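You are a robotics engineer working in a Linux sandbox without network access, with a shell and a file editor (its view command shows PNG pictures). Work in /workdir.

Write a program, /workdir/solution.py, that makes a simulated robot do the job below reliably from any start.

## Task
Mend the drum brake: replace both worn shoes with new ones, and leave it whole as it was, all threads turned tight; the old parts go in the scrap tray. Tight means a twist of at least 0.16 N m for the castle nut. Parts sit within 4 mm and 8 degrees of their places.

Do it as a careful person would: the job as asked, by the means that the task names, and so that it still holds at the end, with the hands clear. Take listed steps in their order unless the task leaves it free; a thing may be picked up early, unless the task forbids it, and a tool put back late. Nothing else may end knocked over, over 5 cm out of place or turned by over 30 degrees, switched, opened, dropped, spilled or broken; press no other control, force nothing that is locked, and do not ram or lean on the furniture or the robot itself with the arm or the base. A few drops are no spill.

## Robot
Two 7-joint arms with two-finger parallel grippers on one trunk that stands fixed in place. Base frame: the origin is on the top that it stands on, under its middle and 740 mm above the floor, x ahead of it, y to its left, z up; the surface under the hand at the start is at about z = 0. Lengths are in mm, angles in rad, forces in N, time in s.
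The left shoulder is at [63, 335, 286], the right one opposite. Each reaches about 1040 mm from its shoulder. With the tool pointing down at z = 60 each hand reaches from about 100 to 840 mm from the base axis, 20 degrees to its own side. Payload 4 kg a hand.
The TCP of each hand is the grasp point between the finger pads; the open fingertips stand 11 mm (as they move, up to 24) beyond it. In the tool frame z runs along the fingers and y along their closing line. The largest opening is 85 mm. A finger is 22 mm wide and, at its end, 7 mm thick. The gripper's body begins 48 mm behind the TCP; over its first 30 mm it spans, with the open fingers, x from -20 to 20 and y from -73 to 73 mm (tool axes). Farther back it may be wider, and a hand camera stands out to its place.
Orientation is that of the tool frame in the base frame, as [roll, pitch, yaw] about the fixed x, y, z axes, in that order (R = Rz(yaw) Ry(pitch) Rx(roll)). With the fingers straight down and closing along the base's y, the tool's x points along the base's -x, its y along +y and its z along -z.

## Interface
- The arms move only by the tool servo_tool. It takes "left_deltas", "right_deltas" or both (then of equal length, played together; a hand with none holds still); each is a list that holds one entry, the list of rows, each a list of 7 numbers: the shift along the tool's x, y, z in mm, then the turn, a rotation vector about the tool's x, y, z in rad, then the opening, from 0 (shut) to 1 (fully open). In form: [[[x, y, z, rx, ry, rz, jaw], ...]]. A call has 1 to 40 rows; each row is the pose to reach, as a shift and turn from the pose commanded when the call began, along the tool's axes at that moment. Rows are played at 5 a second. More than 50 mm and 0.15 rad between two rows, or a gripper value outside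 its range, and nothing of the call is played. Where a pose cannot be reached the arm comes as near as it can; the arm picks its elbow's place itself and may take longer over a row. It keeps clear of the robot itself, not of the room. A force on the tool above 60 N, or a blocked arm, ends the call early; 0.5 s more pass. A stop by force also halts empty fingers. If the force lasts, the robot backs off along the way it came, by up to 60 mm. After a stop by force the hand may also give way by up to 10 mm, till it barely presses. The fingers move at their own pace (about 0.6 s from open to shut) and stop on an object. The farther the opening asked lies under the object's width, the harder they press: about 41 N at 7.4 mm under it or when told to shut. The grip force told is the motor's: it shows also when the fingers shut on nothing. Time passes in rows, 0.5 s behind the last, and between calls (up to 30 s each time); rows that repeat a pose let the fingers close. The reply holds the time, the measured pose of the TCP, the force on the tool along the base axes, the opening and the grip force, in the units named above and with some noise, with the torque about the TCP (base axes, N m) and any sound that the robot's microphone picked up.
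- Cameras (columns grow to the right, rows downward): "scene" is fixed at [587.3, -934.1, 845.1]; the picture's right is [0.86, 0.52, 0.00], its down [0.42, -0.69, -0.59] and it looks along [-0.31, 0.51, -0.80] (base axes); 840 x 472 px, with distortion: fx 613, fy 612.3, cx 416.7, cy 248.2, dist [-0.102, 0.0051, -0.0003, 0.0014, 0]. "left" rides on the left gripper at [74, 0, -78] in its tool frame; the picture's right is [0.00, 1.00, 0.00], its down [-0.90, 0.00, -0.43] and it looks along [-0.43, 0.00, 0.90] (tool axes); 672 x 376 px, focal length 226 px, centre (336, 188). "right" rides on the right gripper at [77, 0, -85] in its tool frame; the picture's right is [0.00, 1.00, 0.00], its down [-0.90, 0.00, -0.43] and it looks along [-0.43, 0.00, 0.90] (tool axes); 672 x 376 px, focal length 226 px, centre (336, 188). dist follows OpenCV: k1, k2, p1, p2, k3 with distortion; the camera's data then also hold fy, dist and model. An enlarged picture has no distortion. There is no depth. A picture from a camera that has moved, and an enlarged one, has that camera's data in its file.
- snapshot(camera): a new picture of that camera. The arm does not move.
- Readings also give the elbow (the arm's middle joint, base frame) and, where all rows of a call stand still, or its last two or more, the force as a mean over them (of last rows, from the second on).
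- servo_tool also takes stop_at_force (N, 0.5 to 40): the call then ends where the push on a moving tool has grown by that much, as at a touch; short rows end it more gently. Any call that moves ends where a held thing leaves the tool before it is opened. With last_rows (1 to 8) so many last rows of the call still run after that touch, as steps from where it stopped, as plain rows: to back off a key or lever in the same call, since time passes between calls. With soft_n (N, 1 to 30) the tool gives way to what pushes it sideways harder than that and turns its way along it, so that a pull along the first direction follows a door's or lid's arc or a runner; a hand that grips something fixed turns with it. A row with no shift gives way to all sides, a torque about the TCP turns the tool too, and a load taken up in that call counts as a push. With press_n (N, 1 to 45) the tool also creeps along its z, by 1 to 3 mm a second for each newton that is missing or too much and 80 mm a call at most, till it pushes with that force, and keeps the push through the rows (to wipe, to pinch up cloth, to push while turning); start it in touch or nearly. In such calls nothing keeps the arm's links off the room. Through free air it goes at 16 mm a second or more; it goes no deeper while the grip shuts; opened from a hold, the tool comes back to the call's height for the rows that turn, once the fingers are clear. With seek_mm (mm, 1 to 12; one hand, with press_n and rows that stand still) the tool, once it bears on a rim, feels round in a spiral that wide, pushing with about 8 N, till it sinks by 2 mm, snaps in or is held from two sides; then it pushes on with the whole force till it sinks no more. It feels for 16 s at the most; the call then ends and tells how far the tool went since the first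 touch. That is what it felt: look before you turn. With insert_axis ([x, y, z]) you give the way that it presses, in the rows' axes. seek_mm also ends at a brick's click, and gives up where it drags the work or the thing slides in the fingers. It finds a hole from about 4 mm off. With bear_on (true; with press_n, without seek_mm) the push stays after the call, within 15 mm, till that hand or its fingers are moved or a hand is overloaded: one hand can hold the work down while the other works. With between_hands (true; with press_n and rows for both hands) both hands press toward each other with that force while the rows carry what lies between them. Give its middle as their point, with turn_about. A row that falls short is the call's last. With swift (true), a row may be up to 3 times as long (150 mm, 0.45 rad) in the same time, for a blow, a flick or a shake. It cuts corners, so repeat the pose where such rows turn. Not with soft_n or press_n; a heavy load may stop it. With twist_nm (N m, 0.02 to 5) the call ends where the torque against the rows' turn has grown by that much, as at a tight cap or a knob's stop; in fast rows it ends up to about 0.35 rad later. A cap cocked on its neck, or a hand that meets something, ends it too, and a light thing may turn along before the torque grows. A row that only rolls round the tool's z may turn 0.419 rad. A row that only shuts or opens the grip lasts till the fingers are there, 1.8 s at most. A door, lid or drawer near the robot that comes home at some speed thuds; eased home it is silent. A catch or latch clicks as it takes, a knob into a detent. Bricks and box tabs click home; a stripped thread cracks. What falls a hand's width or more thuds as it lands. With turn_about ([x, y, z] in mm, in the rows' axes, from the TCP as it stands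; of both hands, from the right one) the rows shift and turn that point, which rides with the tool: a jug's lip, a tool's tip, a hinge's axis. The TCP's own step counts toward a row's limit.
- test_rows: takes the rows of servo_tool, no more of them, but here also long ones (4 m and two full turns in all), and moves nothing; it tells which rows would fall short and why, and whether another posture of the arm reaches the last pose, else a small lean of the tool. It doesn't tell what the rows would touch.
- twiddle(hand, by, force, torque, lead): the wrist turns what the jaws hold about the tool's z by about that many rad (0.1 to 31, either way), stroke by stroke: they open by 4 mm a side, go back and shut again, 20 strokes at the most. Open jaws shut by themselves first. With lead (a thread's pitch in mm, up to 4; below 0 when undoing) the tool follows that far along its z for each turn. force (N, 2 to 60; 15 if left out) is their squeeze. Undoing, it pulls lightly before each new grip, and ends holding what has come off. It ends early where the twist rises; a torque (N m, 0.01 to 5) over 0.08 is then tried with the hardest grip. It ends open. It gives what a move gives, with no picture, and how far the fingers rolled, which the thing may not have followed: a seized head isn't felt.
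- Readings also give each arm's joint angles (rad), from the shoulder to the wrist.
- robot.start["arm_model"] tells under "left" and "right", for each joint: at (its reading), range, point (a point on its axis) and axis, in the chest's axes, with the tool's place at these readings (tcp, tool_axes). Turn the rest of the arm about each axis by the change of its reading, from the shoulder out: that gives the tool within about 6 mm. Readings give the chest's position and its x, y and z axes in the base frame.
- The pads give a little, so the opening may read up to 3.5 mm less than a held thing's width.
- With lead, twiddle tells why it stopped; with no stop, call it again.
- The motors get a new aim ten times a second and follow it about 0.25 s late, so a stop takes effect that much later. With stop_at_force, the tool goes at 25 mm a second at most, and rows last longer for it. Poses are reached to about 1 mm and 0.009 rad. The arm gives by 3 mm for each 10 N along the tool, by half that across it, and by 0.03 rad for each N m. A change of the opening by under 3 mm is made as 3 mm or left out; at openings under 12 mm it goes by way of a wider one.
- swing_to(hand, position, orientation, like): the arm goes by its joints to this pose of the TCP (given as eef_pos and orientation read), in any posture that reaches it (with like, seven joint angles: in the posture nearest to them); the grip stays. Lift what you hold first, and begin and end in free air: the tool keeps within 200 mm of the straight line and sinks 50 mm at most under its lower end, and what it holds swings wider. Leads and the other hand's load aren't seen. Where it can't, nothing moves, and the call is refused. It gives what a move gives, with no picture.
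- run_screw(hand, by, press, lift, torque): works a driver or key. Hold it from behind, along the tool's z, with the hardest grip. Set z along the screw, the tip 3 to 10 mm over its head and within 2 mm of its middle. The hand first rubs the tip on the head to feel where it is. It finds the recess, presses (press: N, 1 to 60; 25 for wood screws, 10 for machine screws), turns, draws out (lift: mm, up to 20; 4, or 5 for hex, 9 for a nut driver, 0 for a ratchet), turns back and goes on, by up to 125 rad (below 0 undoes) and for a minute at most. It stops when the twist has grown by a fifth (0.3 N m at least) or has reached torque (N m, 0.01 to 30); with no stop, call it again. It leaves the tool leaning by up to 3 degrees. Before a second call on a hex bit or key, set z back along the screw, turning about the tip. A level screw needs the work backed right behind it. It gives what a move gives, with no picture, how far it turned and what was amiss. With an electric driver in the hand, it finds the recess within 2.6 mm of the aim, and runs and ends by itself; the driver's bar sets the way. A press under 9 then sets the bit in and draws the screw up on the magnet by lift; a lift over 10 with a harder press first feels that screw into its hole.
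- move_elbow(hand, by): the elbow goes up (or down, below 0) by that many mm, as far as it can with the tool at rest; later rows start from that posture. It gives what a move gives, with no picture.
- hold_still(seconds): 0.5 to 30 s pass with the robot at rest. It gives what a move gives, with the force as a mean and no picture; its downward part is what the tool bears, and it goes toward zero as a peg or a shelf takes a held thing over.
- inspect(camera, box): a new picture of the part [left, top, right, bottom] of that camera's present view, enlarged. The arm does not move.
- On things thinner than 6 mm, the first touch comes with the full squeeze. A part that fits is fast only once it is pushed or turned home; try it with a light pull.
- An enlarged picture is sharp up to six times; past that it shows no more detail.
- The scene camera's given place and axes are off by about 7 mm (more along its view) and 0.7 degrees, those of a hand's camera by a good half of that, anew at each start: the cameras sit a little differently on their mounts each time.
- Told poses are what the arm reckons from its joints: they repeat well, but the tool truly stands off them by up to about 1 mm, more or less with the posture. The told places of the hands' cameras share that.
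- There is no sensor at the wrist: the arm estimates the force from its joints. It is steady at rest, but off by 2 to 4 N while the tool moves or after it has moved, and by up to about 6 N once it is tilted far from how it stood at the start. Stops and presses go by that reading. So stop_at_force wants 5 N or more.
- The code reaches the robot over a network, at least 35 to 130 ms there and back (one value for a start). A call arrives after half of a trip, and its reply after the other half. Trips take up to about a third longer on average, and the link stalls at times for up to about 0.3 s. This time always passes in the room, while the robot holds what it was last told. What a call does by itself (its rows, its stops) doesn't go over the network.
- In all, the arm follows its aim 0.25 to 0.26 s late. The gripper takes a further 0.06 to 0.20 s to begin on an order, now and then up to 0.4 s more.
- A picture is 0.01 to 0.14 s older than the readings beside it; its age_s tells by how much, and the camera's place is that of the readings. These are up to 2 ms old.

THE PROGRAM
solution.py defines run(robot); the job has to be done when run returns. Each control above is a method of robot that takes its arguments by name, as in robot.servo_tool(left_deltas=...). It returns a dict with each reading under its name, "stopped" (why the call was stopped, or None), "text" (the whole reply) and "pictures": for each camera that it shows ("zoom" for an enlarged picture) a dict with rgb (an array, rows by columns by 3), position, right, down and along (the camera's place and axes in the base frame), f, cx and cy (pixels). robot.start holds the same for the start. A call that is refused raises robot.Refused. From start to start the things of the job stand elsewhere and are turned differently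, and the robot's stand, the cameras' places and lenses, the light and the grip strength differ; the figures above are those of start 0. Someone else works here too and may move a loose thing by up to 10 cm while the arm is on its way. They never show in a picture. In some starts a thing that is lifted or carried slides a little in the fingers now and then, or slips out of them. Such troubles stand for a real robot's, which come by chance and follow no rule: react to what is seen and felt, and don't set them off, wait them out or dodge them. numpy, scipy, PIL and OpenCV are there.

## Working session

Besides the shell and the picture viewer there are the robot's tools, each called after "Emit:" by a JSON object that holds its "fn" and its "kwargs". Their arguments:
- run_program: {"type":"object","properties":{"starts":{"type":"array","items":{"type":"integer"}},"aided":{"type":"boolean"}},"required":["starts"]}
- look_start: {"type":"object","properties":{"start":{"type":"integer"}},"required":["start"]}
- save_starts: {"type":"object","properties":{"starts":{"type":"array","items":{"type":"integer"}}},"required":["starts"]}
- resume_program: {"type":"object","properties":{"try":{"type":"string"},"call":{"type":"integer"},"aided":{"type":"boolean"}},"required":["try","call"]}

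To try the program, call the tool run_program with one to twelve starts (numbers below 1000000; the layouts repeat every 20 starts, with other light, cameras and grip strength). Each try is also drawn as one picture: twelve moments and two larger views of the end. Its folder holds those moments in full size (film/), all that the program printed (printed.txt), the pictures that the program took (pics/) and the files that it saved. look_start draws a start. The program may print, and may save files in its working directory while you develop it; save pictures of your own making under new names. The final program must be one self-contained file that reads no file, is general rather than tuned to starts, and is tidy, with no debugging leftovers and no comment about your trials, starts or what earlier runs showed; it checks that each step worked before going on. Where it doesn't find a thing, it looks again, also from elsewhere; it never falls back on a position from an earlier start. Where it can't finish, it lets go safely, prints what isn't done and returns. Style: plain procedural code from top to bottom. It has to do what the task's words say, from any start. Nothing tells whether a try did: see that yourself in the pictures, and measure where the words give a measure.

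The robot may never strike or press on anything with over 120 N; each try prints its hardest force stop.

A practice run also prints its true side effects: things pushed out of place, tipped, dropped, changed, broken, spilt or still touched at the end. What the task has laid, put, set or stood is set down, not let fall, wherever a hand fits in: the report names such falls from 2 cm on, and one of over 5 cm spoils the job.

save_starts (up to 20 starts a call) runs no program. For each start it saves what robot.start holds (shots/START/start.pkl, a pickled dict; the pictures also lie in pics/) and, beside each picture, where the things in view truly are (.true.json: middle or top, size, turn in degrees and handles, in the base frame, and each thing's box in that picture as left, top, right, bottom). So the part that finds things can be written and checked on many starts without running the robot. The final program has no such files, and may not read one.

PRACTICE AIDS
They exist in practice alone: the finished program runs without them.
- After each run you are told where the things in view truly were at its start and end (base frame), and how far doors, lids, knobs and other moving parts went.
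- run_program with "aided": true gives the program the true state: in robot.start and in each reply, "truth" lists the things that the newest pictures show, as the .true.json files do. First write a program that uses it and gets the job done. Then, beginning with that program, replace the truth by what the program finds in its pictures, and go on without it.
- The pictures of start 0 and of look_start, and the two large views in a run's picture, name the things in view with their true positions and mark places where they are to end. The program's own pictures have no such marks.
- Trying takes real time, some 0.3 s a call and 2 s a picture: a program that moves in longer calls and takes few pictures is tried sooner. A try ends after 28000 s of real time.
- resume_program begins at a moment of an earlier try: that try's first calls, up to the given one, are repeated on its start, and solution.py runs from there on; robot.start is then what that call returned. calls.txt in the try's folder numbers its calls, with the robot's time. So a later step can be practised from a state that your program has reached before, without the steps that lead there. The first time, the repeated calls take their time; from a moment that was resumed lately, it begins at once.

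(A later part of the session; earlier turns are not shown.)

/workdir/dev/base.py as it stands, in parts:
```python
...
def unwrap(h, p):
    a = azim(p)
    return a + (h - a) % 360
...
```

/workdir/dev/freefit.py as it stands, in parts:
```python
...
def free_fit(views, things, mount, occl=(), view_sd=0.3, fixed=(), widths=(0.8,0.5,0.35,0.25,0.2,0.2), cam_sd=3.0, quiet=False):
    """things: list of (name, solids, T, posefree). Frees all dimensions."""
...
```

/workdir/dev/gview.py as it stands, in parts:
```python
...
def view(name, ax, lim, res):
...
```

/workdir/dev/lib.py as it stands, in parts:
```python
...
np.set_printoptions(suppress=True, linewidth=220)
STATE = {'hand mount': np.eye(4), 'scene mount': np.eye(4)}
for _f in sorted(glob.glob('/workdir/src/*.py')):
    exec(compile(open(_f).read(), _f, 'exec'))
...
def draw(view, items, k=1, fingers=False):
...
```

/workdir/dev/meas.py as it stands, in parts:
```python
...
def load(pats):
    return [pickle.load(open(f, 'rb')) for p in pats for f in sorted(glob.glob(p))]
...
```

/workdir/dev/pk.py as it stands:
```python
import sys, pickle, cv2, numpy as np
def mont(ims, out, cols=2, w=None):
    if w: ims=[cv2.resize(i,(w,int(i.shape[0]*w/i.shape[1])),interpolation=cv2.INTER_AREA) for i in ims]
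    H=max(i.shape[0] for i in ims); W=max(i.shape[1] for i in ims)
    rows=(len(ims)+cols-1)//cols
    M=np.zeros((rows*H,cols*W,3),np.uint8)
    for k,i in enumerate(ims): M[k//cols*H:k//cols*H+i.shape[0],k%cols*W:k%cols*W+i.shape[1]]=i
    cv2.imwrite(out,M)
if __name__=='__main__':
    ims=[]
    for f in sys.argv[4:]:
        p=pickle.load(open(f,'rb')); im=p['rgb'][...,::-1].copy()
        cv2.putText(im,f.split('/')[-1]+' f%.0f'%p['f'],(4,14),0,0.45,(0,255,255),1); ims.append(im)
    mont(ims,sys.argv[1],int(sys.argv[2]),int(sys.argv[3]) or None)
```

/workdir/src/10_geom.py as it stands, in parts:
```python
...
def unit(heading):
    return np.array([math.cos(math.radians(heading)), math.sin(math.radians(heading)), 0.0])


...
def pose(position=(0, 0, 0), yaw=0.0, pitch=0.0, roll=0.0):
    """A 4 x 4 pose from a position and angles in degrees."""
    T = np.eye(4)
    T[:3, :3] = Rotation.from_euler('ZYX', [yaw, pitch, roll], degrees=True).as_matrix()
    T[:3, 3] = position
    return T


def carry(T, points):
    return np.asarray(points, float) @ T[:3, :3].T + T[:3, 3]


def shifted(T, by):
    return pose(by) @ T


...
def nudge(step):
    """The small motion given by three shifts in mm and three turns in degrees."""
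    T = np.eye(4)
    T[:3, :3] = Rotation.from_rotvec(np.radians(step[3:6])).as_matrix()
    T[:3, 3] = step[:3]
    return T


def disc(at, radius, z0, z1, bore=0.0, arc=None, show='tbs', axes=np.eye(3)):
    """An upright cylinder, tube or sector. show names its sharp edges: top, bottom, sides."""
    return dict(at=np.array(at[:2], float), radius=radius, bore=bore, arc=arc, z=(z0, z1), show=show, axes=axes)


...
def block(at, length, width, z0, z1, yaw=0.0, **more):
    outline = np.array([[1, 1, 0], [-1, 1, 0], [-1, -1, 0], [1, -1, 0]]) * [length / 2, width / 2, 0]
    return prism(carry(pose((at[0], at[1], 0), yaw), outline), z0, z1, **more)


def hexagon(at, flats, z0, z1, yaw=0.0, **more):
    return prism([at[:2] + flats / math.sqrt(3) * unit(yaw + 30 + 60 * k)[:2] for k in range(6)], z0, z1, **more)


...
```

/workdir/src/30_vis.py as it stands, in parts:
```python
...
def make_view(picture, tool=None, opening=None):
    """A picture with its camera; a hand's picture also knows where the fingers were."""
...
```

```bash
cd /workdir && cat > src/00_head.py <<'E'
"""Replace both shoes of a drum brake, using the right arm and its hand camera."""
import functools
import itertools
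import math

import cv2
import numpy as np
from scipy.ndimage import maximum_filter1d
from scipy.spatial.transform import Rotation

STATE = {'hand mount': np.eye(4), 'scene mount': np.eye(4)}


E
cat > src/40_move.py <<'E'
# ---------------------------------------------------------------- moving the arm

SHOULDER = np.array([60.0, -330.0, 286.0])
UPPER_ARM, FOREARM, HAND_LENGTH = 421.0, 314.0, 309.5
FINGERS_DOWN = pose(pitch=180)
HAND_CAMERA = pose((77, 0, -85), 90, 0, -25.5)


def note(reply):
    """Keep the readings of a reply."""
    STATE['tool'] = pose(reply['right_eef_pos'], *np.degrees(reply['right_orientation'])[::-1])
    STATE['width'] = reply['right_width']
    STATE['force'] = np.array(reply['right_ft_force'])
    STATE['wrist roll'] = math.degrees(reply['right_joint angles'][6])
    return reply


def posture(T):
    """The wrist's distance from the shoulder, its bend and its roll, for a tool pose reached with the elbow up."""
    line = T[:3, 3] - HAND_LENGTH * T[:3, 2] - SHOULDER
    stretch = np.linalg.norm(line)
    line /= stretch
    above = UP - line[2] * line
    cosine = np.clip((FOREARM ** 2 + stretch ** 2 - UPPER_ARM ** 2) / (2 * FOREARM * stretch), -1, 1)
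    x, y, z = (cosine * line - math.sqrt(1 - cosine ** 2) * above / np.linalg.norm(above)) @ T[:3, :3]
    return stretch, math.degrees(math.acos(np.clip(z, -1, 1))), math.degrees(math.atan2(y, x))


def reachable(T):
    stretch, bend, roll = posture(T)
    return 240 < stretch < 700 and bend < 110 and abs(roll) < 152


def way(A, B, step=40.0, turn=8.0):
    """Poses from A to B. The hand turns the way round that keeps the wrist's roll within its range."""
    change = B[:3, :3] @ A[:3, :3].T
    spin = math.degrees(math.atan2(change[1, 0] - change[0, 1], change[0, 0] + change[1, 1]))
    lean = Rotation.from_matrix(pose(yaw=-spin)[:3, :3] @ change).as_rotvec(degrees=True)

    def poses(spin, count):
        return [pose(A[:3, 3] + t * (B[:3, 3] - A[:3, 3]), t * spin) @ nudge([0, 0, 0, *(t * lean)]) @ shifted(A, -A[:3, 3])
                for t in np.arange(count + 1) / count]

    rolls = np.unwrap([posture(T)[2] for T in poses(spin, 12)], period=360)
    spin -= 360 * round(rolls[-1] / 360)
    return poses(spin, math.ceil(max(np.linalg.norm(B[:3, 3] - A[:3, 3]) / step, math.hypot(spin, *lean) / turn, 1)))[1:]


def play(robot, path, **options):
    """Move the hand through the poses. Gives why it stopped early, or None."""
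    path = path + path[-1:]
    for first in range(0, len(path), 20):
        rows = []
        for T in path[first:first + 20]:
            step = np.linalg.inv(STATE['aim']) @ T
            rows.append([*step[:3, 3].tolist(), *Rotation.from_matrix(step[:3, :3]).as_rotvec().tolist(), STATE['jaw'] / 85])
        reply = note(robot.servo_tool(right_deltas=[rows], **options))
        STATE['aim'] = T
        if reply['stopped'] or 'out of reach' in reply['text']:
            STATE['aim'] = STATE['tool']
            return reply['stopped'] or 'out of reach'
    miss = np.linalg.inv(T) @ STATE['tool']
    trust = 0.4 if np.linalg.norm(miss[:3, 3]) < 2.5 else 1.0
    STATE['aim'] = T @ nudge(trust * np.array([*miss[:3, 3], *Rotation.from_matrix(miss[:3, :3]).as_rotvec(degrees=True)]))
    return None


def go(robot, T, step=40.0, **options):
    return play(robot, way(STATE['aim'], T, step), **options)


def set_jaw(robot, opening):
    """Open or shut the fingers, and give the opening that they come to."""
    STATE['jaw'] = float(np.clip(opening, 0, 85))
    play(robot, [STATE['aim']])
    return STATE['width']


def look(robot, points=None, margin=6.0):
    """A picture from the hand, enlarged so that it just shows the points."""
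    box = [0, 0, 672, 376]
    if points is not None:
        local = carry(np.linalg.inv(STATE['tool'] @ HAND_CAMERA @ STATE['hand mount']), np.reshape(points, (-1, 3)))
        depth = np.maximum(local[:, 2:], 20)
        pixels, border = local[:, :2] / depth * 226 + [336, 188], margin * 226 / depth
        low, high = (pixels - border).min(0), (pixels + border).max(0)
        half = np.array([336, 188]) * np.clip(((high - low) / [672, 376]).max(), 1 / 6, 1)
        middle = np.clip((low + high) / 2, half, [672, 376] - half)
        box = np.rint([*(middle - half), *(middle + half)]).astype(int).tolist()
    reply = robot.snapshot(camera='right') if box[2] - box[0] > 640 else robot.inspect(camera='right', box=box)
    picture = reply['pictures'].get('zoom') or reply['pictures']['right']
    return make_view(picture, STATE['tool'], STATE['width'])


E
python3 - <<'E'
import re
s=open('dev/lib.py').read()
s=s.replace("STATE = {'hand mount': np.eye(4), 'scene mount': np.eye(4)}\n","")
open('dev/lib.py','w').write(s)
E
cat > dev/t1.py <<'E'
from lib import *
print(HAND_CAMERA.round(3))
for i in range(20):
    s=pickle.load(open(f'shots/{i}/start.pkl','rb')); note(s)
    v=make_view(s['pictures']['right'],STATE['tool'],85)
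    print(i,np.round(posture(STATE['tool']),1), np.degrees(s['right_joint angles'])[5:].round(1), np.abs(v['told']-STATE['tool']@HAND_CAMERA).max(0).round(3), v['focal'],v['centre'])
E
python3 dev/t1.py
```

```text
[[  0.     -0.903  -0.431  77.   ]
 [  1.      0.      0.      0.   ]
 [  0.     -0.431   0.903 -85.   ]
 [  0.      0.      0.      1.   ]]
0 [ 552.6   87.6 -157.5] [  89.  -144.4] [0.001 0.001 0.    0.881] [226.1 226.1] [336. 188.]
1 [ 546.4   80.2 -150.9] [  80.8 -142.5] [0.001 0.002 0.001 0.989] [226.1 226.1] [336. 188.]
2 [ 505.5   93.5 -179.1] [ 98.1 151.5] [0.001 0.    0.001 0.481] [226.1 226.1] [336. 188.]
3 [ 515.1   80.3 -152.3] [  80.4 -147.9] [0.002 0.001 0.002 1.087] [226.1 226.1] [336. 188.]
4 [ 566.5   91.  -157.2] [  91.4 -150.5] [0.001 0.001 0.001 1.01 ] [226.1 226.1] [336. 188.]
5 [ 576.9   85.  -158. ] [  87.6 -142. ] [0.    0.    0.    0.888] [226.1 226.1] [336. 188.]
6 [ 555.6   89.8 -146.5] [  90.  -142.6] [0.001 0.001 0.001 0.866] [226.1 226.1] [336. 188.]
7 [ 529.1   76.9 -146. ] [  77.3 -139.2] [0.001 0.001 0.001 1.111] [226.1 226.1] [336. 188.]
8 [ 561.8   87.7 -161.7] [  90.1 -145.4] [0.002 0.002 0.002 0.996] [226.1 226.1] [336. 188.]
9 [ 567.8   86.9 -146.2] [  87.4 -139.4] [0.001 0.001 0.001 0.881] [226.1 226.1] [336. 188.]
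10 [ 510.4   81.2 -148.3] [  81.4 -145.1] [0.001 0.001 0.001 1.004] [226.1 226.1] [336. 188.]
11 [ 562.6   91.3 -154.6] [  91.5 -148.9] [0.002 0.002 0.001 1.282] [226.1 226.1] [336. 188.]
12 [ 545.7   90.5 -145.7] [  90.6 -144.1] [0.001 0.001 0.001 1.395] [226.1 226.1] [336. 188.]
13 [ 556.2   84.5 -155.1] [  85.7 -142.7] [0.001 0.002 0.002 1.333] [226.1 226.1] [336. 188.]
14 [ 541.8   85.8 -155.5] [  86.1 -149.2] [0.001 0.001 0.001 1.111] [226.1 226.1] [336. 188.]
15 [ 558.4   89.1 -146.5] [  89.3 -142. ] [0.001 0.    0.    0.682] [226.1 226.1] [336. 188.]
16 [ 521.4   79.3 -152.2] [  79.5 -146.6] [0.001 0.001 0.001 0.772] [226.1 226.1] [336. 188.]
17 [ 578.    81.9 -140. ] [  82.4 -133.7] [0.001 0.001 0.001 0.913] [226.1 226.1] [336. 188.]
18 [ 555.2   90.8 -151.7] [  91. -147.] [0.001 0.001 0.001 0.858] [226.1 226.1] [336. 188.]
19 [ 479.2   74.9 -108. ] [  75.  -111.5] [0.002 0.002 0.001 1.019] [226.1 226.1] [336. 188.]
```

```bash
cd /workdir && python3 - <<'E'
s=open('src/40_move.py').read()
s=s.replace("""    spin -= 360 * round(rolls[-1] / 360)
""","""    spin -= 360 * round(rolls[-1] / 360) + 360 * round((STATE['wrist roll'] - rolls[0]) / 360)
""")
open('src/40_move.py','w').write(s)
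E
cat > dev/tb.py <<'E'
# helpers for test programs
import pickle
np.set_printoptions(suppress=True, linewidth=200)
S = {'n': 0}
def begin(robot, jaw=None):
    S['robot'] = robot
    note(robot.start if 'right_eef_pos' in robot.start else robot.hold_still(seconds=0.5))
    STATE['aim'] = STATE['tool']; STATE['jaw'] = min(85, STATE['width']) if jaw is None else jaw
    for name in ('servo_tool', 'twiddle', 'inspect', 'snapshot', 'hold_still'):
        def hook(f):
            def g(*a, **k):
                r = f(*a, **k); S['last'] = r
                if 'truth' in r and r['pictures']: S['truth'] = r['truth']
                if 'right_eef_pos' in r: S['r'] = r
                return r
            return g
        setattr(robot, name, hook(getattr(robot, name)))
def show(tag):
    r = S['r']; e = STATE['tool'][:3, 3] - STATE['aim'][:3, 3]
    extra = [l for l in r['text'].split('\n') if not l.startswith(('left_', 'right_', 'clock', 'chest', 'right joints', 'stopped'))]
    print(tag, 't', r['clock'], 'p', r['right_eef_pos'], 'e', e.round(1), 'F', r['right_ft_force'], 'M', r['right_moment'], 'w', r['right_width'], 'g', r['right_grip_force'], 'j7 %.0f/%.0f' % (STATE['wrist roll'], posture(STATE['tool'])[2]), (r['stopped'] or '')[:60], extra or '')
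def tr(*names):
    for t in S.get('truth', []):
        if any(n in t['name'] for n in names): print('      T', t['name'], t.get('centre'), 'yaw', t['yaw'], 'tilt', t.get('tilt'), t.get('foot_top_z'))
def keep(view, tag=''):
    S['n'] += 1
    pickle.dump({k: v for k, v in view.items() if k not in ('slopes', 'fingers')}, open('v%02d%s.pkl' % (S['n'], tag), 'wb'))
    return view
def ball(P, r):
    return np.asarray(P, float) + r * np.vstack([np.eye(3), -np.eye(3)])
def hand(P, h, pitch=0, roll=0):
    return pose(P, h) @ FINGERS_DOWN @ pose(roll=roll) @ pose(pitch=pitch)
def up(T, z): return shifted(T, (0, 0, z))
def at_z(T, z): return up(T, z - T[2, 3])
E
cat > dev/f1.py <<'E'
def run(robot):
    begin(robot, 85); R = robot
    STATE['hand mount'] = nudge(np.array([0.65, 0.99, 8.84, -0.07, -0.28, -0.09]))
    C = np.array([296.8, -396.1, 0.0])
    go(R, hand(C + 220 * UP, 45)); show('a')
    for h in (45, 135, 225, 315):
        go(R, hand(C + 165 * UP + 30 * unit(h), h)); show('v')
        keep(look(R, ball(C + 40 * UP, 90)), 'all'); keep(look(R, ball(C + 112 * UP, 20)), 'top')
    for h in (225, 135):
        go(R, hand(C + 200 * UP, h)); go(R, hand(C + 150 * UP - 90 * unit(h), h, -35)); show('low')
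        keep(look(R, ball(C + 70 * UP, 70)), 'low'); keep(look(R, ball(C + 112 * UP, 20)), 'lowtop')
    go(R, hand(C + 260 * UP, 135)); keep(look(R), 'wide')
    Y = np.array([159, -138, 0.0])
    go(R, hand(C + 260 * UP + 100 * unit(90), 135))
    for h in (135, 225, 315):
        go(R, hand(Y + 200 * UP + 50 * unit(h), h)); show('tray'); keep(look(R, ball(Y, 110)), 'tray')
    go(R, hand(C + 260 * UP + 100 * unit(90), 225)); go(R, hand(C + 200 * UP, 135))
    # nut
    STATE['jaw'] = 42; go(R, hand(C + 160 * UP, 165)); go(R, hand(C + 132 * UP, 165), 10, stop_at_force=10); show('nut')
    for i in range(4):
        r = note(robot.twiddle(hand='right', by=-31, force=25, lead=-1.5, torque=1.0)); STATE['aim'] = STATE['tool']; show('tw')
        if r['right_grip_force'] > 5: break
    STATE['jaw'] = 0
    go(R, up(STATE['aim'], 25), 8); show('nut up'); keep(look(R, ball(carry(STATE['tool'], (0, 0, 17)), 25)), 'nutheld'); tr('nut')
    N = np.array([290, -540, 0.0])
    go(R, hand(N + 170 * UP, 135)); go(R, hand(N + 40 * UP, 135)); go(R, hand(N + 15 * UP, 135), 5, stop_at_force=6); show('nut set')
    set_jaw(R, 40); go(R, hand(N + 75 * UP + 30 * unit(135), 135)); keep(look(R, ball(N + 8 * UP, 20)), 'nut'); tr('nut')
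    go(R, hand(N + 75 * UP + 30 * unit(225), 225)); keep(look(R, ball(N + 8 * UP, 20)), 'nut')
    # washer
    go(R, hand(N + 170 * UP, 135)); go(R, hand(C + 170 * UP + 30 * unit(135), 135)); keep(look(R, ball(C + 112 * UP, 20)), 'washeron')
    STATE['jaw'] = 42; go(R, hand(C + 160 * UP, 135)); go(R, hand(C + 125 * UP, 135), 6, stop_at_force=8); show('washer'); set_jaw(R, 0); show('held')
    go(R, hand(C + 160 * UP, 135), 6); show('up'); keep(look(R, ball(carry(STATE['tool'], (0, 0, 20)), 25)), 'washerheld'); tr('washer')
    N = np.array([375, -510, 0.0])
    go(R, hand(N + 160 * UP, 135)); go(R, hand(N + 40 * UP, 135)); go(R, hand(N + 15 * UP, 135), 5, stop_at_force=6); show('washer set')
    set_jaw(R, 45); go(R, hand(N + 75 * UP + 30 * unit(135), 135)); keep(look(R, ball(N + 3 * UP, 20)), 'washer'); tr('washer')
    go(R, hand(N + 75 * UP + 30 * unit(225), 225)); keep(look(R, ball(N + 3 * UP, 20)), 'washer')
    # drum
    STATE['jaw'] = 60; go(R, hand(N + 170 * UP, 135)); go(R, hand(C + 170 * UP + 30 * unit(135), 135)); keep(look(R, ball(C + 105 * UP, 25)), 'hub')
    go(R, hand(C + 160 * UP, 135)); go(R, hand(C + 108 * UP, 135), 8, stop_at_force=8); show('drum'); set_jaw(R, 0); show('held')
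    keep(look(R, ball(C + 80 * UP, 65)), 'drumheld')
    go(R, hand(C + 198 * UP, 135), 8, stop_at_force=25); show('lift'); keep(look(R, ball(C + 170 * UP, 65)), 'drumheld'); tr('drum')
    N = np.array([430, -290, 0.0])
    N = np.array([480, -400, 0.0])
    go(R, hand(N + 198 * UP, 135)); go(R, hand(N + 80 * UP, 135)); go(R, hand(N + 50 * UP, 135), 5, stop_at_force=6); show('drum set')
    set_jaw(R, 60); go(R, hand(N + 140 * UP, 135)); 
    for h in (135, 225):
        go(R, hand(N + 130 * UP + 30 * unit(h), h)); keep(look(R, ball(N + 35 * UP, 70)), 'drum')
    tr('drum')
    go(R, hand(C + 190 * UP, 225)); show('end')
E
cat src/*.py dev/tb.py dev/f1.py > solution.py
```

```text
(no output)
```

Emit:
{"fn": "run_program", "kwargs": {"starts": [0], "aided": true}}

```text
start 0: the program ran to its end; ended at 324 s after 82 calls; force stops 0; side effects: none; picture: runs/013_start0/film.png
truly, at the start (base frame, mm): new brake shoe middle [514.0, -534.0, 14.0], turned -74.0 degrees; new brake shoe middle [381.0, -604.0, 14.0], turned 57.0 degrees; brake drum middle [297.0, -396.0, 74.0], turned -45.0 degrees; thick brass washer middle [297.0, -396.0, 104.0], turned -45.0 degrees; castle nut middle [297.0, -396.0, 114.0], turned -45.0 degrees; scrap tray top [159.0, -138.0, 4.0], turned -45.0 degrees; leaflet middle [519.0, -147.0, 133.0], turned -41.0 degrees
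truly, at the end (base frame, mm): new brake shoe middle [514.0, -534.0, 14.0], turned -74.0 degrees; green return spring middle [276.0, -417.0, 66.0], turned -45.0 degrees; new brake shoe middle [381.0, -605.0, 14.0], turned 57.0 degrees; green return spring middle [318.0, -375.0, 66.0], turned -45.0 degrees; brake drum middle [480.0, -400.0, 27.0], turned -45.0 degrees; thick brass washer middle [374.0, -509.0, 3.0], turned -46.0 degrees; castle nut middle [417.0, -571.0, 12.0], turned 143.0 degrees; worn shoe middle [321.0, -419.0, 59.0], turned -45.0 degrees; worn shoe middle [273.0, -373.0, 59.0], turned 135.0 degrees; scrap tray top [159.0, -138.0, 4.0], turned -45.0 degrees; leaflet middle [519.0, -147.0, 133.0], turned -41.0 degrees; scrap tray middle [159.0, -138.0, 18.0], turned -45.0 degrees
120.6 p [297.3, -396.1, 136.0] e [0. 0. 0.] F [-0.4, -0.1, 0.3] M [0.26, -0.16, 0.14] w 36.0 g 0.0 j7 147/149  ['fingers rolled: -15.184', 'strokes: 6']
tw t 191.2 p [297.1, -396.1, 138.8] e [0. 0. 0.] F [-0.5, 0.5, -0.3] M [0.03, -0.18, 0.02] w 36.0 g 0.0 j7 157/161  ['fingers rolled: -12.741', 'strokes: 5']
tw t 259.0 p [296.7, -395.8, 146.3] e [0. 0. 0.] F [0.0, 1.1, -0.7] M [-0.26, -0.16, -0.09] w 24.1 g 40.7 j7 158/161 it has come off its thread and is still held ['fingers rolled: -12.566', 'strokes: 5']
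nut up t 260.5 p [296.7, -395.5, 171.3] e [0.  0.2 0. ] F [1.0, 0.6, -1.0] M [-0.16, -0.04, -0.08] w 24.1 g 41.0 j7 160/161  
      T castle nut [297.0, -395.0, 153.0] yaw 115.0 tilt 2 [145.0, 162.0]
nut set t 268.2 p [290.0, -539.9, 24.0] e [0. 0. 0.] F [0.7, 1.0, 1.4] M [-0.13, 0.14, -0.11] w 0.0 g 32.1 j7 26/-3 stopped in row 5 (right hand): the force on the tool changed 
      T castle nut [417.0, -571.0, 12.0] yaw 143.0 tilt 90 [-6.0, 30.0]
washer t 282.0 p [297.0, -396.2, 124.9] e [ 0.1 -0.1 -0.1] F [0.0, 0.4, 2.9] M [-0.05, -0.1, -0.12] w 42.8 g 0.1 j7 -27/-30  
held t 283.3 p [297.0, -396.2, 125.0] e [ 0.1 -0.   0. ] F [0.0, 0.4, 3.2] M [-0.04, -0.07, -0.13] w 29.9 g 41.1 j7 -27/-30  
up t 285.3 p [296.8, -396.7, 160.6] e [ 0.  -0.4  0.4] F [-0.3, -0.3, -1.6] M [-0.09, -0.23, 0.04] w 29.9 g 40.8 j7 -27/-29  
      T thick brass washer [297.0, -396.0, 139.0] yaw -46.0 tilt 0 [136.0, 143.0]
washer set t 290.0 p [374.5, -509.6, 23.9] e [0. 0. 0.] F [-0.1, 1.2, 1.2] M [-0.22, -0.18, 0.06] w 29.9 g 40.7 j7 -3/-15 stopped in row 6 (right hand): the force on the tool changed 
      T thick brass washer [374.0, -509.0, 3.0] yaw -46.0 tilt 0 [0.0, 6.0]
drum t 304.4 p [296.5, -395.9, 108.0] e [-0.2  0.1  0. ] F [0.4, 1.2, 2.3] M [-0.1, 0.03, 0.1] w 60.8 g 0.1 j7 -27/-29  
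held t 305.8 p [296.6, -396.1, 108.2] e [-0.  -0.   0.1] F [0.0, 1.6, 1.7] M [-0.12, 0.1, 0.12] w 40.0 g 40.6 j7 -28/-30  
lift t 310.1 p [297.0, -395.9, 198.0] e [0.1 0.1 0. ] F [0.2, 0.5, -3.9] M [0.01, -0.11, 0.06] w 40.0 g 40.8 j7 -30/-30  
      T brake drum [297.0, -396.0, 164.0] yaw -45.0 tilt 0 [136.0, 191.0]
drum set t 315.0 p [479.9, -400.1, 61.7] e [0. 0. 0.] F [-0.5, 1.1, -0.5] M [-0.12, -0.19, 0.04] w 40.0 g 41.0 j7 -35/-35 stopped in row 6 (right hand): the force on the tool changed 
      T brake drum [480.0, -400.0, 27.0] yaw -45.0 tilt 0 [0.0, 55.0]
end t 323.6 p [296.7, -396.2, 190.1] e [-0.1 -0.1  0.1] F [1.3, -0.4, 0.2] M [0.28, 0.11, -0.17] w 60.5 g 0.0 j7 59/60
```

```bash
cd /workdir && head -20 runs/013_start0/printed.txt | cut -c1-220; sed -n 36,56p runs/013_start0/calls.txt; ls runs/013_start0 runs/013_start0/film; python3 dev/pk.py tmp/a.png 4 500 runs/013_start0/v*.pkl 2>&1 | tail -1
```

```text
a t 2.0 p [296.9, -396.4, 220.1] e [ 0.1 -0.2  0.1] F [1.4, 0.2, 0.4] M [0.01, 0.07, -0.06] w 85.3 g 0.1 j7 -124/-119  
v t 3.1 p [318.0, -374.8, 165.0] e [-0.   0.1  0. ] F [0.0, 0.5, -0.3] M [-0.01, -0.2, -0.16] w 85.3 g 0.1 j7 -114/-126  
v t 6.4 p [275.5, -375.1, 164.5] e [-0.1 -0.1 -0.3] F [1.6, 0.5, 1.5] M [-0.04, 0.09, 0.15] w 85.3 g 0.1 j7 -32/-33  
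v t 9.6 p [275.8, -417.1, 164.6] e [ 0.1  0.1 -0.2] F [0.5, 2.1, 0.9] M [-0.22, -0.07, -0.05] w 85.3 g 0.0 j7 71/67  
v t 12.9 p [318.0, -417.0, 165.0] e [-0.   0.2  0. ] F [0.2, -0.6, 0.4] M [-0.1, -0.25, -0.11] w 85.3 g 0.2 j7 162/153  
low t 17.9 p [360.7, -332.2, 149.3] e [ 0.2  0.2 -0.4] F [0.4, -0.2, 1.7] M [0.21, -0.48, -0.11] w 85.3 g 0.0 j7 38/20  
low t 23.4 p [360.2, -460.0, 150.1] e [-0.1 -0.2  0.1] F [-0.3, 0.5, 0.9] M [-0.09, -0.1, -0.01] w 85.3 g 0.1 j7 13/-10  
tray t 29.3 p [123.5, -102.7, 199.8] e [-0.1 -0.  -0.1] F [0.8, 0.6, 2.1] M [0.08, 0.31, 0.16] w 85.3 g 0.0 j7 -119/-120  
tray t 32.5 p [123.7, -173.3, 200.1] e [0.  0.  0.1] F [0.5, 0.9, 0.5] M [-0.06, 0.02, 0.15] w 85.3 g 0.0 j7 -22/-23  
tray t 35.7 p [195.0, -173.6, 199.8] e [ 0.4 -0.1 -0.1] F [-0.5, 1.8, -0.3] M [-0.24, -0.29, -0.2] w 85.3 g 0.0 j7 82/86  
nut t 45.5 p [296.9, -396.0, 132.5] e [0.1 0.1 0.3] F [0.5, 2.0, 0.7] M [-0.16, -0.12, -0.1] w 42.5 g 0.0 j7 17/1  
tw t 120.6 p [297.3, -396.1, 136.0] e [0. 0. 0.] F [-0.4, -0.1, 0.3] M [0.26, -0.16, 0.14] w 36.0 g 0.0 j7 147/149  ['fingers rolled: -15.184', 'strokes: 6']
tw t 191.2 p [297.1, -396.1, 138.8] e [0. 0. 0.] F [-0.5, 0.5, -0.3] M [0.03, -0.18, 0.02] w 36.0 g 0.0 j7 157/161  ['fingers rolled: -12.741', 'strokes: 5']
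tw t 259.0 p [296.7, -395.8, 146.3] e [0. 0. 0.] F [0.0, 1.1, -0.7] M [-0.26, -0.16, -0.09] w 24.1 g 40.7 j7 158/161 it has come off its thread and is still held ['fingers rolled: -12.566', 'strokes: 5']
nut up t 260.5 p [296.7, -395.5, 171.3] e [0.  0.2 0. ] F [1.0, 0.6, -1.0] M [-0.16, -0.04, -0.08] w 24.1 g 41.0 j7 160/161  
      T castle nut [297.0, -395.0, 153.0] yaw 115.0 tilt 2 [145.0, 162.0]
nut set t 268.2 p [290.0, -539.9, 24.0] e [0. 0. 0.] F [0.7, 1.0, 1.4] M [-0.13, 0.14, -0.11] w 0.0 g 32.1 j7 26/-3 stopped in row 5 (right hand): the force on the tool changed 
      T castle nut [417.0, -571.0, 12.0] yaw 143.0 tilt 90 [-6.0, 30.0]
washer t 282.0 p [297.0, -396.2, 124.9] e [ 0.1 -0.1 -0.1] F [0.0, 0.4, 2.9] M [-0.05, -0.1, -0.12] w 42.8 g 0.1 j7 -27/-30  
held t 283.3 p [297.0, -396.2, 125.0] e [ 0.1 -0.   0. ] F [0.0, 0.4, 3.2] M [-0.04, -0.07, -0.13] w 29.9 g 41.1 j7 -27/-30  
36 191.2 s twiddle
37 259.0 s twiddle
38 260.5 s servo_tool
39 260.6 s inspect
40 262.3 s servo_tool
41 266.7 s servo_tool
42 268.2 s servo_tool
43 269.6 s servo_tool
44 270.7 s servo_tool
45 270.8 s inspect
46 273.9 s servo_tool
47 274.0 s inspect
48 277.1 s servo_tool
49 278.9 s servo_tool
50 278.9 s inspect
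51 279.9 s servo_tool
52 282.0 s servo_tool
53 283.3 s servo_tool
54 285.3 s servo_tool
55 285.3 s inspect
56 286.9 s servo_tool
runs/013_start0:
calls.txt
film
film.png
pics
printed.txt
solution.py
v01all.pkl
v02top.pkl
v03all.pkl
v04top.pkl
v05all.pkl
v06top.pkl
v07all.pkl
v08top.pkl
v09low.pkl
v10lowtop.pkl
v11low.pkl
v12lowtop.pkl
v13wide.pkl
v14tray.pkl
v15tray.pkl
v16tray.pkl
v17nutheld.pkl
v18nut.pkl
v19nut.pkl
v20washeron.pkl
v21washerheld.pkl
v22washer.pkl
v23washer.pkl
v24hub.pkl
v25drumheld.pkl
v26drumheld.pkl
v27drum.pkl
v28drum.pkl

runs/013_start0/film:
00_0s.png
01_6s.png
02_18s.png
03_23s.png
04_29s.png
05_42s.png
06_121s.png
07_259s.png
08_274s.png
09_288s.png
10_322s.png
11_324s.png
KeyError: 'f'
```

View /workdir/runs/013_start0/film.png

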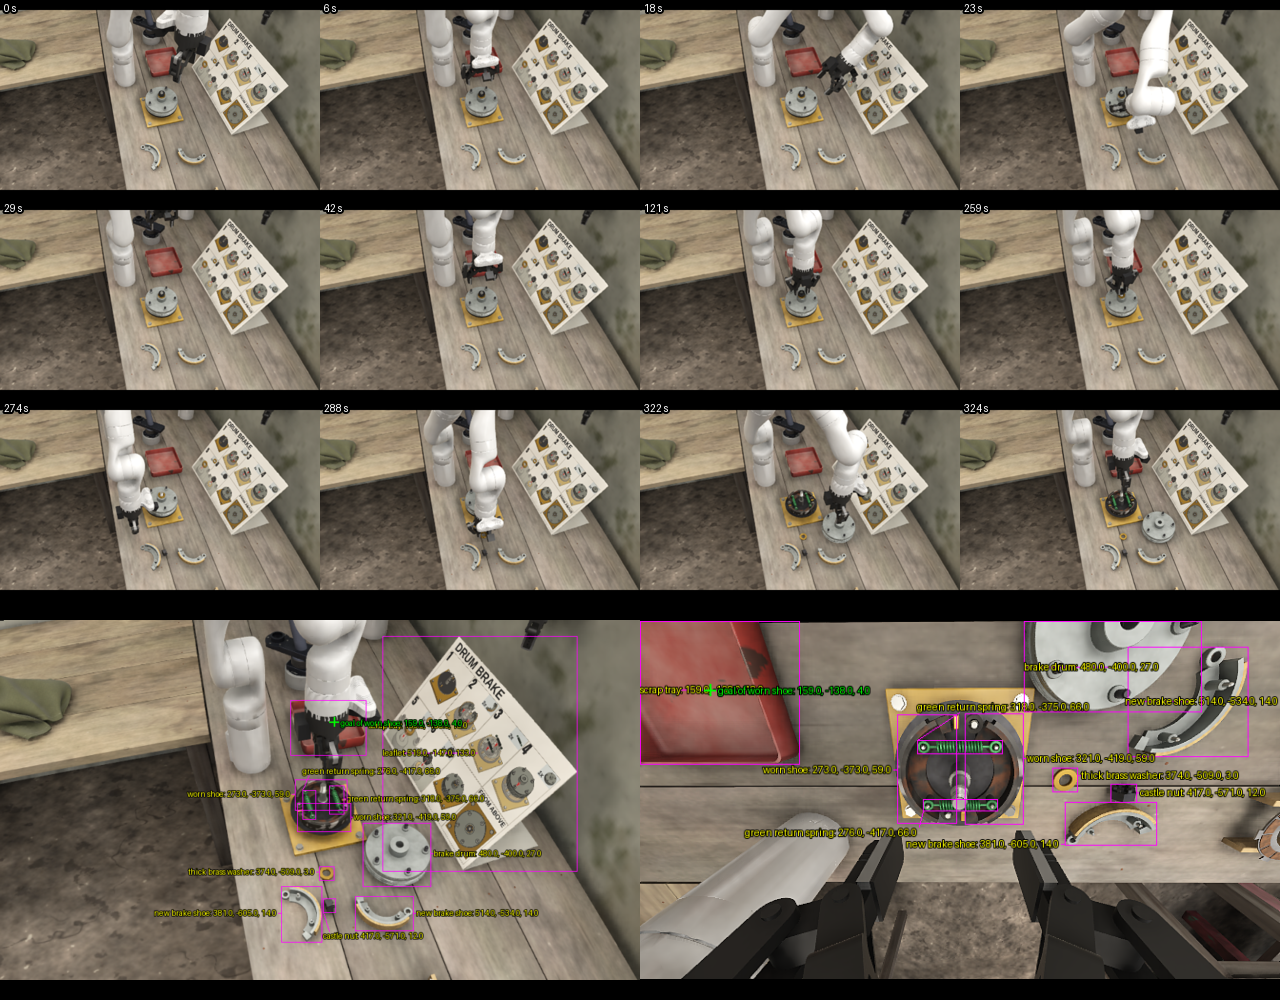

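```bash
cd /workdir && sed -i "s/' f%.0f'%p\['f'\]/' f%.0f'%(p['f'] if 'f' in p else p['focal'][0])/" dev/pk.py && python3 dev/pk.py tmp/a.png 3 660 runs/013_start0/v{01,02,09,10,11,12,13,14,15,17,20,21}*.pkl; python3 dev/pk.py tmp/b.png 3 660 runs/013_start0/v{22,23,24,25,26,27}*.pkl
```

```text
(no output)
```

View /workdir/tmp/a.png

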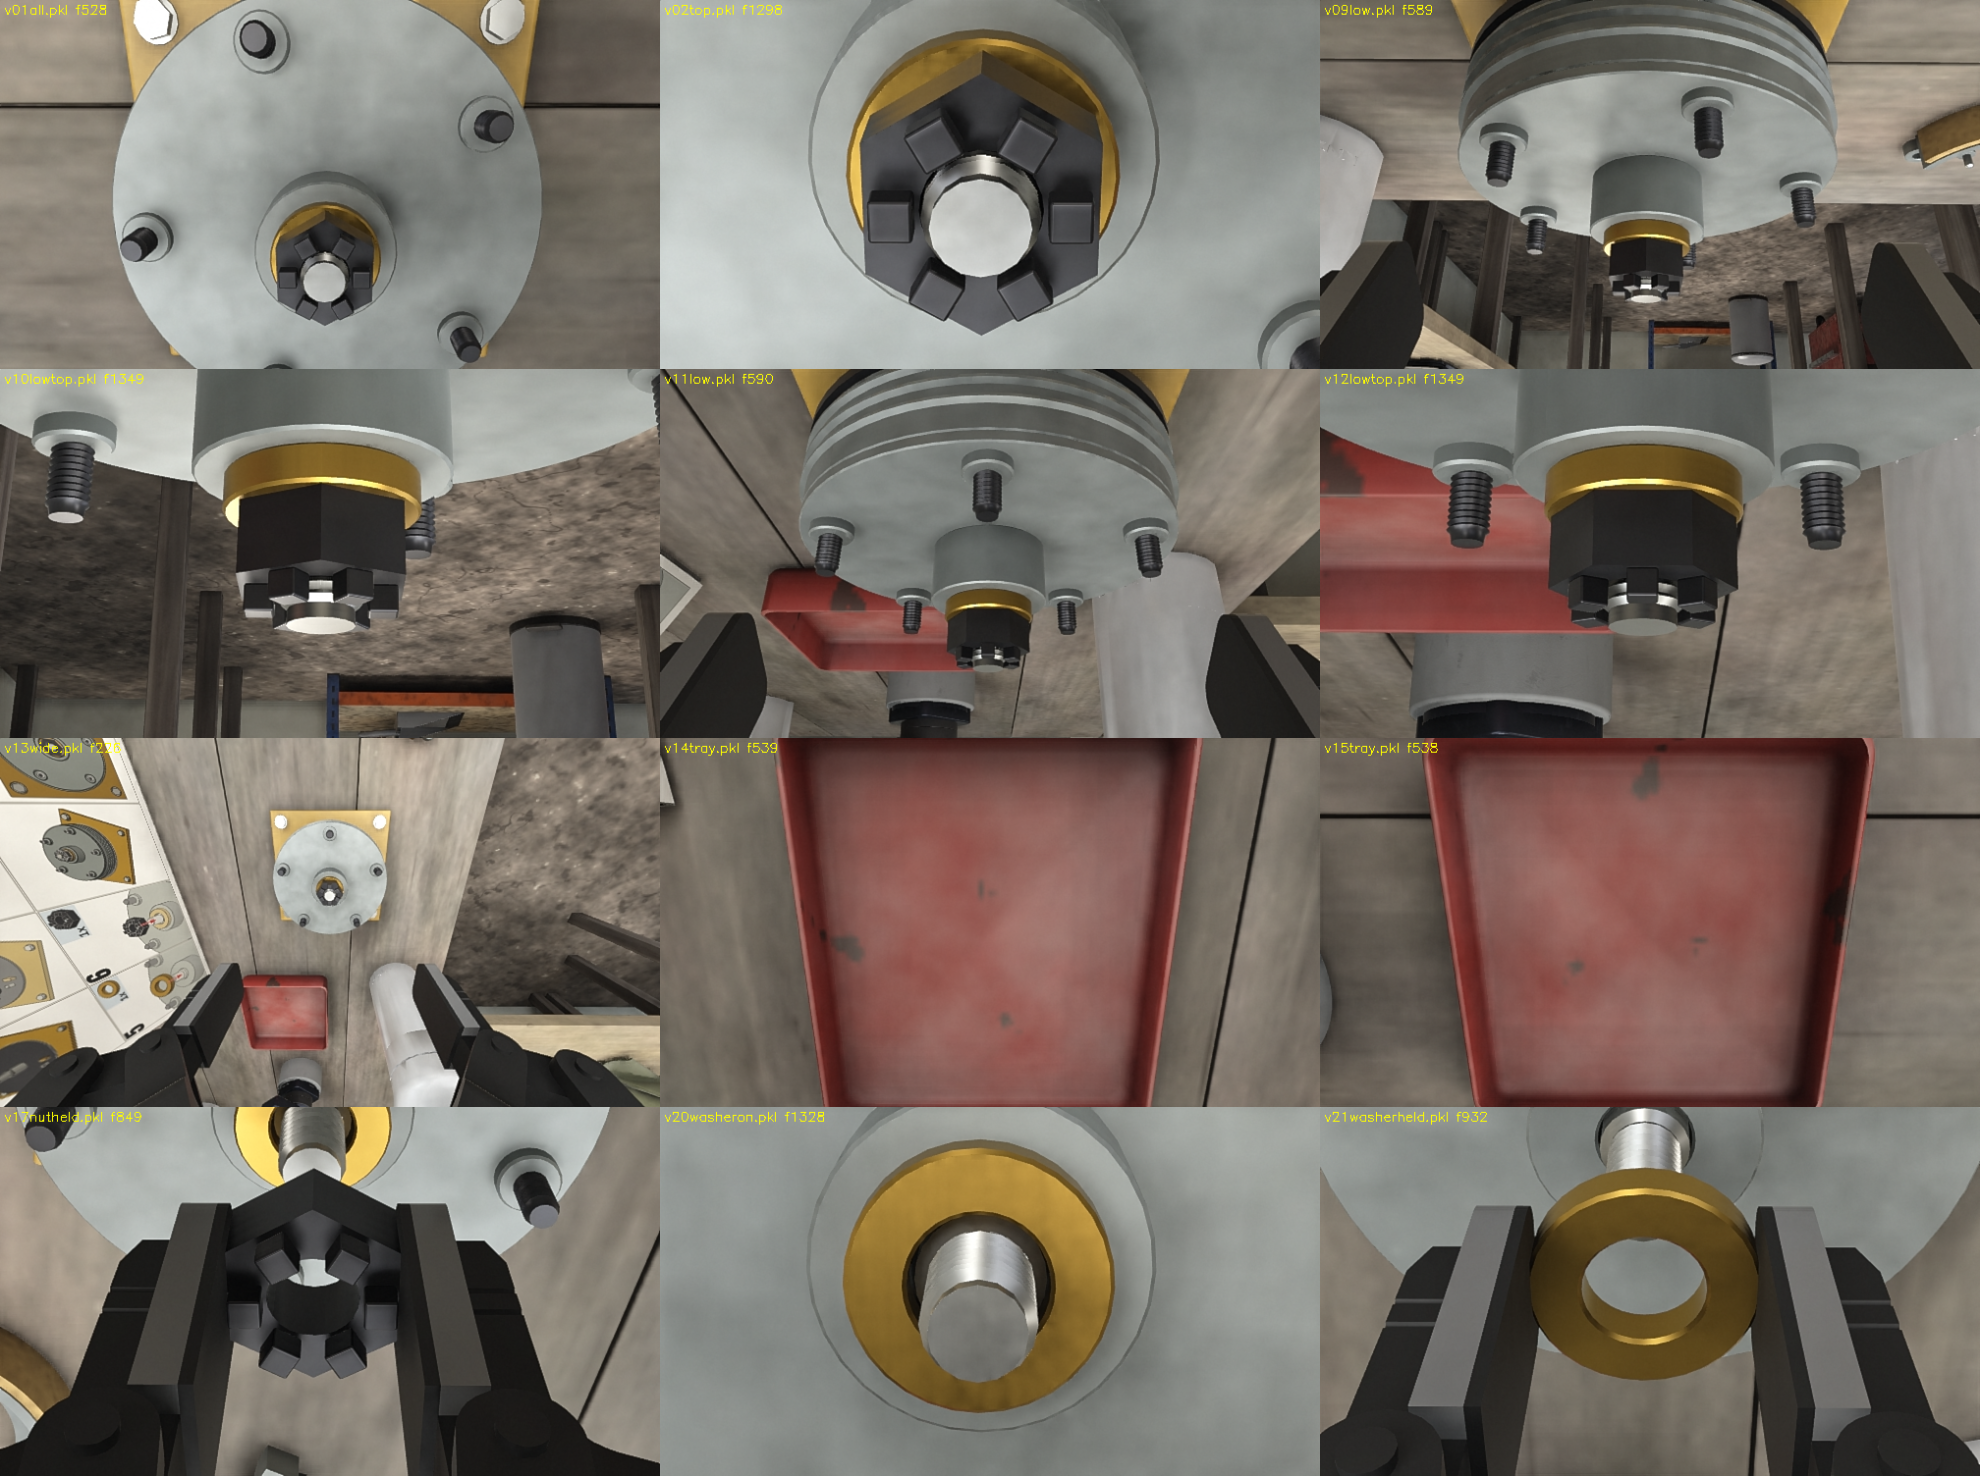

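View /workdir/tmp/b.png

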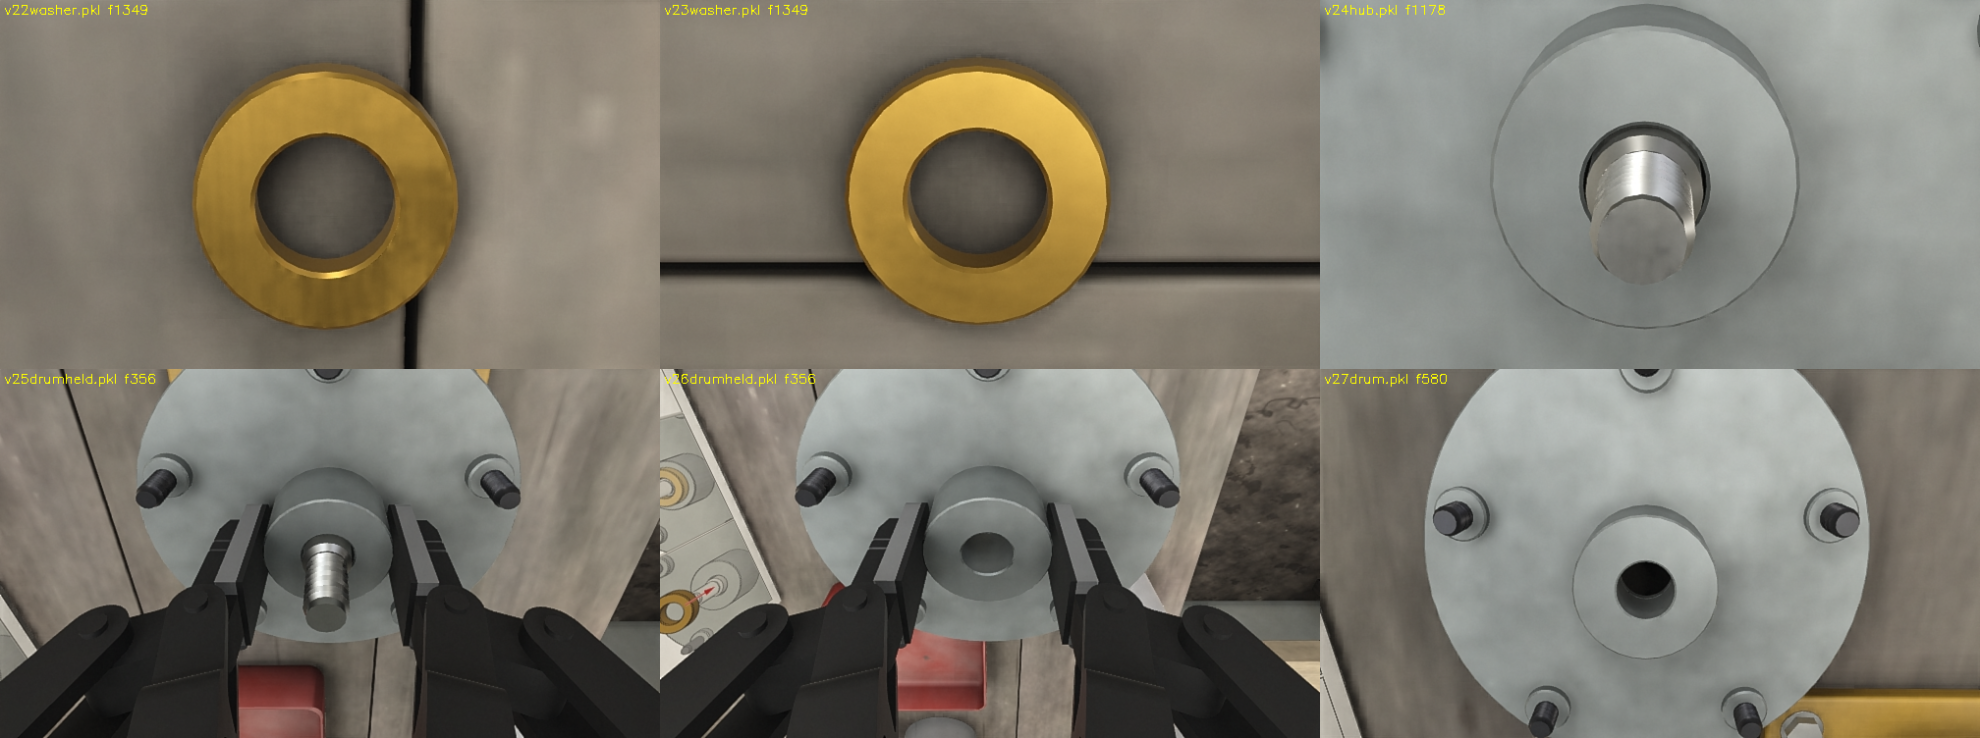

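```bash
cd /workdir && cat >> dev/lib.py <<'E'
def newview(f):
    return pickle.load(open(f, 'rb'))
def views(run):
    return {int(f.split('/')[-1][1:3]): newview(f) for f in sorted(glob.glob(f'/workdir/runs/{run}*/v*.pkl'))}
E
cat > dev/m5.py <<'E'
from freefit import *
V = views('013')
mount = np.load('tmp/c1.npy')
DRUM = [disc((0,0),66,27,33,show='t'), disc((0,0),67,0,27,show='b'), disc((0,0),19.7,33,54,bore=8.2,show='ts')] + [s for k in range(5) for s in (
    disc(51*unit(72*k),7.5,33,36,show='t'), disc(51*unit(72*k),3.8,36,49,show='ts'))]
WASHER=[disc((0,0),15,0,6,bore=8,show='tb')]
NUT=[hexagon(np.zeros(2),24,0,11.5)]+[block(9.1*unit(60*k),4.8,4.8,11.5,15,60*k,show='t') for k in range(6)]
T0 = pose((296.8, -396.1, 0), -45)
P=(1,1,0.01,1)
things=[('plate',PLATE+SPINDLE[1:],T0,P),('drum',DRUM,T0@pose((0,0,47)),P),('washer',WASHER,T0@pose((0,0,101)),P),('nut',NUT,T0@pose((0,0,107)),P)]
m,Tn=free_fit([V[i] for i in range(1,13)],things,mount,widths=(2,1.5,1,0.8,0.5,0.35,0.25,0.2,0.2),fixed=[('plate',3,'z1')],cam_sd=0.3)
items=[(t[1],T) for t,T in zip(things,Tn)]
mont([draw(V[i],items) for i in (1,2,3,9,10,11)],'tmp/a.png',3)
E
python3 dev/m5.py
```

```text
share 0.74 mount [ 0.64  1.35  9.41  0.11 -0.26 -0.08]
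views [(-0.2, 0.1, -0.2), (-0.1, 0.1, 0.2), (-0.1, 0.1, -0.2), (-0.2, 0.0, 0.2), (-0.3, -0.1, -0.3), (-0.2, -0.1, 0.1), (-0.1, -0.1, -0.3), (0.1, 0.1, 0.2), (0.2, 0.3, -0.1), (0.1, 0.1, 0.1), (0.5, -0.4, -0.2), (0.3, -0.1, -0.1)]
plate [ 0.1   0.25 -0.   -0.1 ]; drum [0.11 0.27 0.   0.09]; washer [ 0.1   0.24  0.   -0.  ]; nut [ 0.1   0.25  0.   -0.07]; 
  plate 0 side0 0.10(+0.1) side1 -0.06(-0.1) side2 -0.05(-0.1) side3 0.04(+0.0) z1 8.51(+0.0)
  plate 2 R 5.99(-0.0)
  plate 3 R 5.02(+0.0)
  drum 0 R 67.13(+1.1) z1 33.16(+0.2)
  drum 1 R 67.43(+0.4) z0 0.63(+0.6)
  drum 2 R 19.58(-0.1) z1 53.82(-0.2)
  drum 3 R 8.06(+0.6) x 51.61(+0.6) y 0.21(+0.2) z1 35.74(-0.3)
  drum 4 R 4.16(+0.4) x 51.38(+0.4) y -0.17(-0.2) z1 48.93(-0.1)
  drum 5 R 6.65(-0.9) x 15.93(+0.2) y 48.73(+0.2) z1 36.82(+0.8)
  drum 6 R 3.88(+0.1) x 16.04(+0.3) y 48.78(+0.3) z1 49.16(+0.2)
  drum 7 R 7.36(-0.1) x -40.78(+0.5) y 30.05(+0.1) z1 35.83(-0.2)
  drum 8 R 3.31(-0.5) x -40.42(+0.8) y 29.96(-0.0) z1 49.71(+0.7)
  drum 9 R 7.21(-0.3) x -40.83(+0.4) y -30.56(-0.6) z1 35.23(-0.8)
  drum 10 R 3.62(-0.2) x -40.96(+0.3) y -29.53(+0.4) z1 49.68(+0.7)
  drum 11 R 7.35(-0.1) x 15.91(+0.1) y -48.85(-0.3) z1 36.46(+0.5)
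  drum 12 R 3.49(-0.3) x 16.15(+0.4) y -47.77(+0.7) z1 49.05(+0.0)
  washer 0 R 14.99(-0.0) z0 0.77(+0.8) z1 5.94(-0.1)
  nut 0 side0 0.06(+0.1) side1 0.07(+0.1) side2 0.07(+0.1) side3 0.09(+0.1) side4 0.07(+0.1) side5 0.07(+0.1) z0 0.52(+0.5) z1 11.46(-0.0)
  nut 1 side0 -0.20(-0.2) side1 0.09(+0.1) side2 -0.40(-0.4) side3 -0.28(-0.3) z1 15.23(+0.2)
  nut 2 side0 -0.47(-0.5) side1 0.55(+0.5) side2 -0.41(-0.4) side3 -0.34(-0.3) z1 15.24(+0.2)
  nut 3 side0 -0.46(-0.5) side1 0.53(+0.5) side2 -0.33(-0.3) side3 -0.36(-0.4) z1 15.33(+0.3)
  nut 4 side0 -0.24(-0.2) side1 -0.27(-0.3) side2 -0.41(-0.4) side3 -0.59(-0.6) z1 15.19(+0.2)
  nut 5 side0 -0.40(-0.4) side1 -0.25(-0.2) side2 -0.48(-0.5) side3 -0.26(-0.3) z1 15.21(+0.2)
  nut 6 side0 -0.24(-0.2) side1 -0.36(-0.4) side2 -0.45(-0.4) side3 -0.29(-0.3) z1 15.26(+0.3)
```

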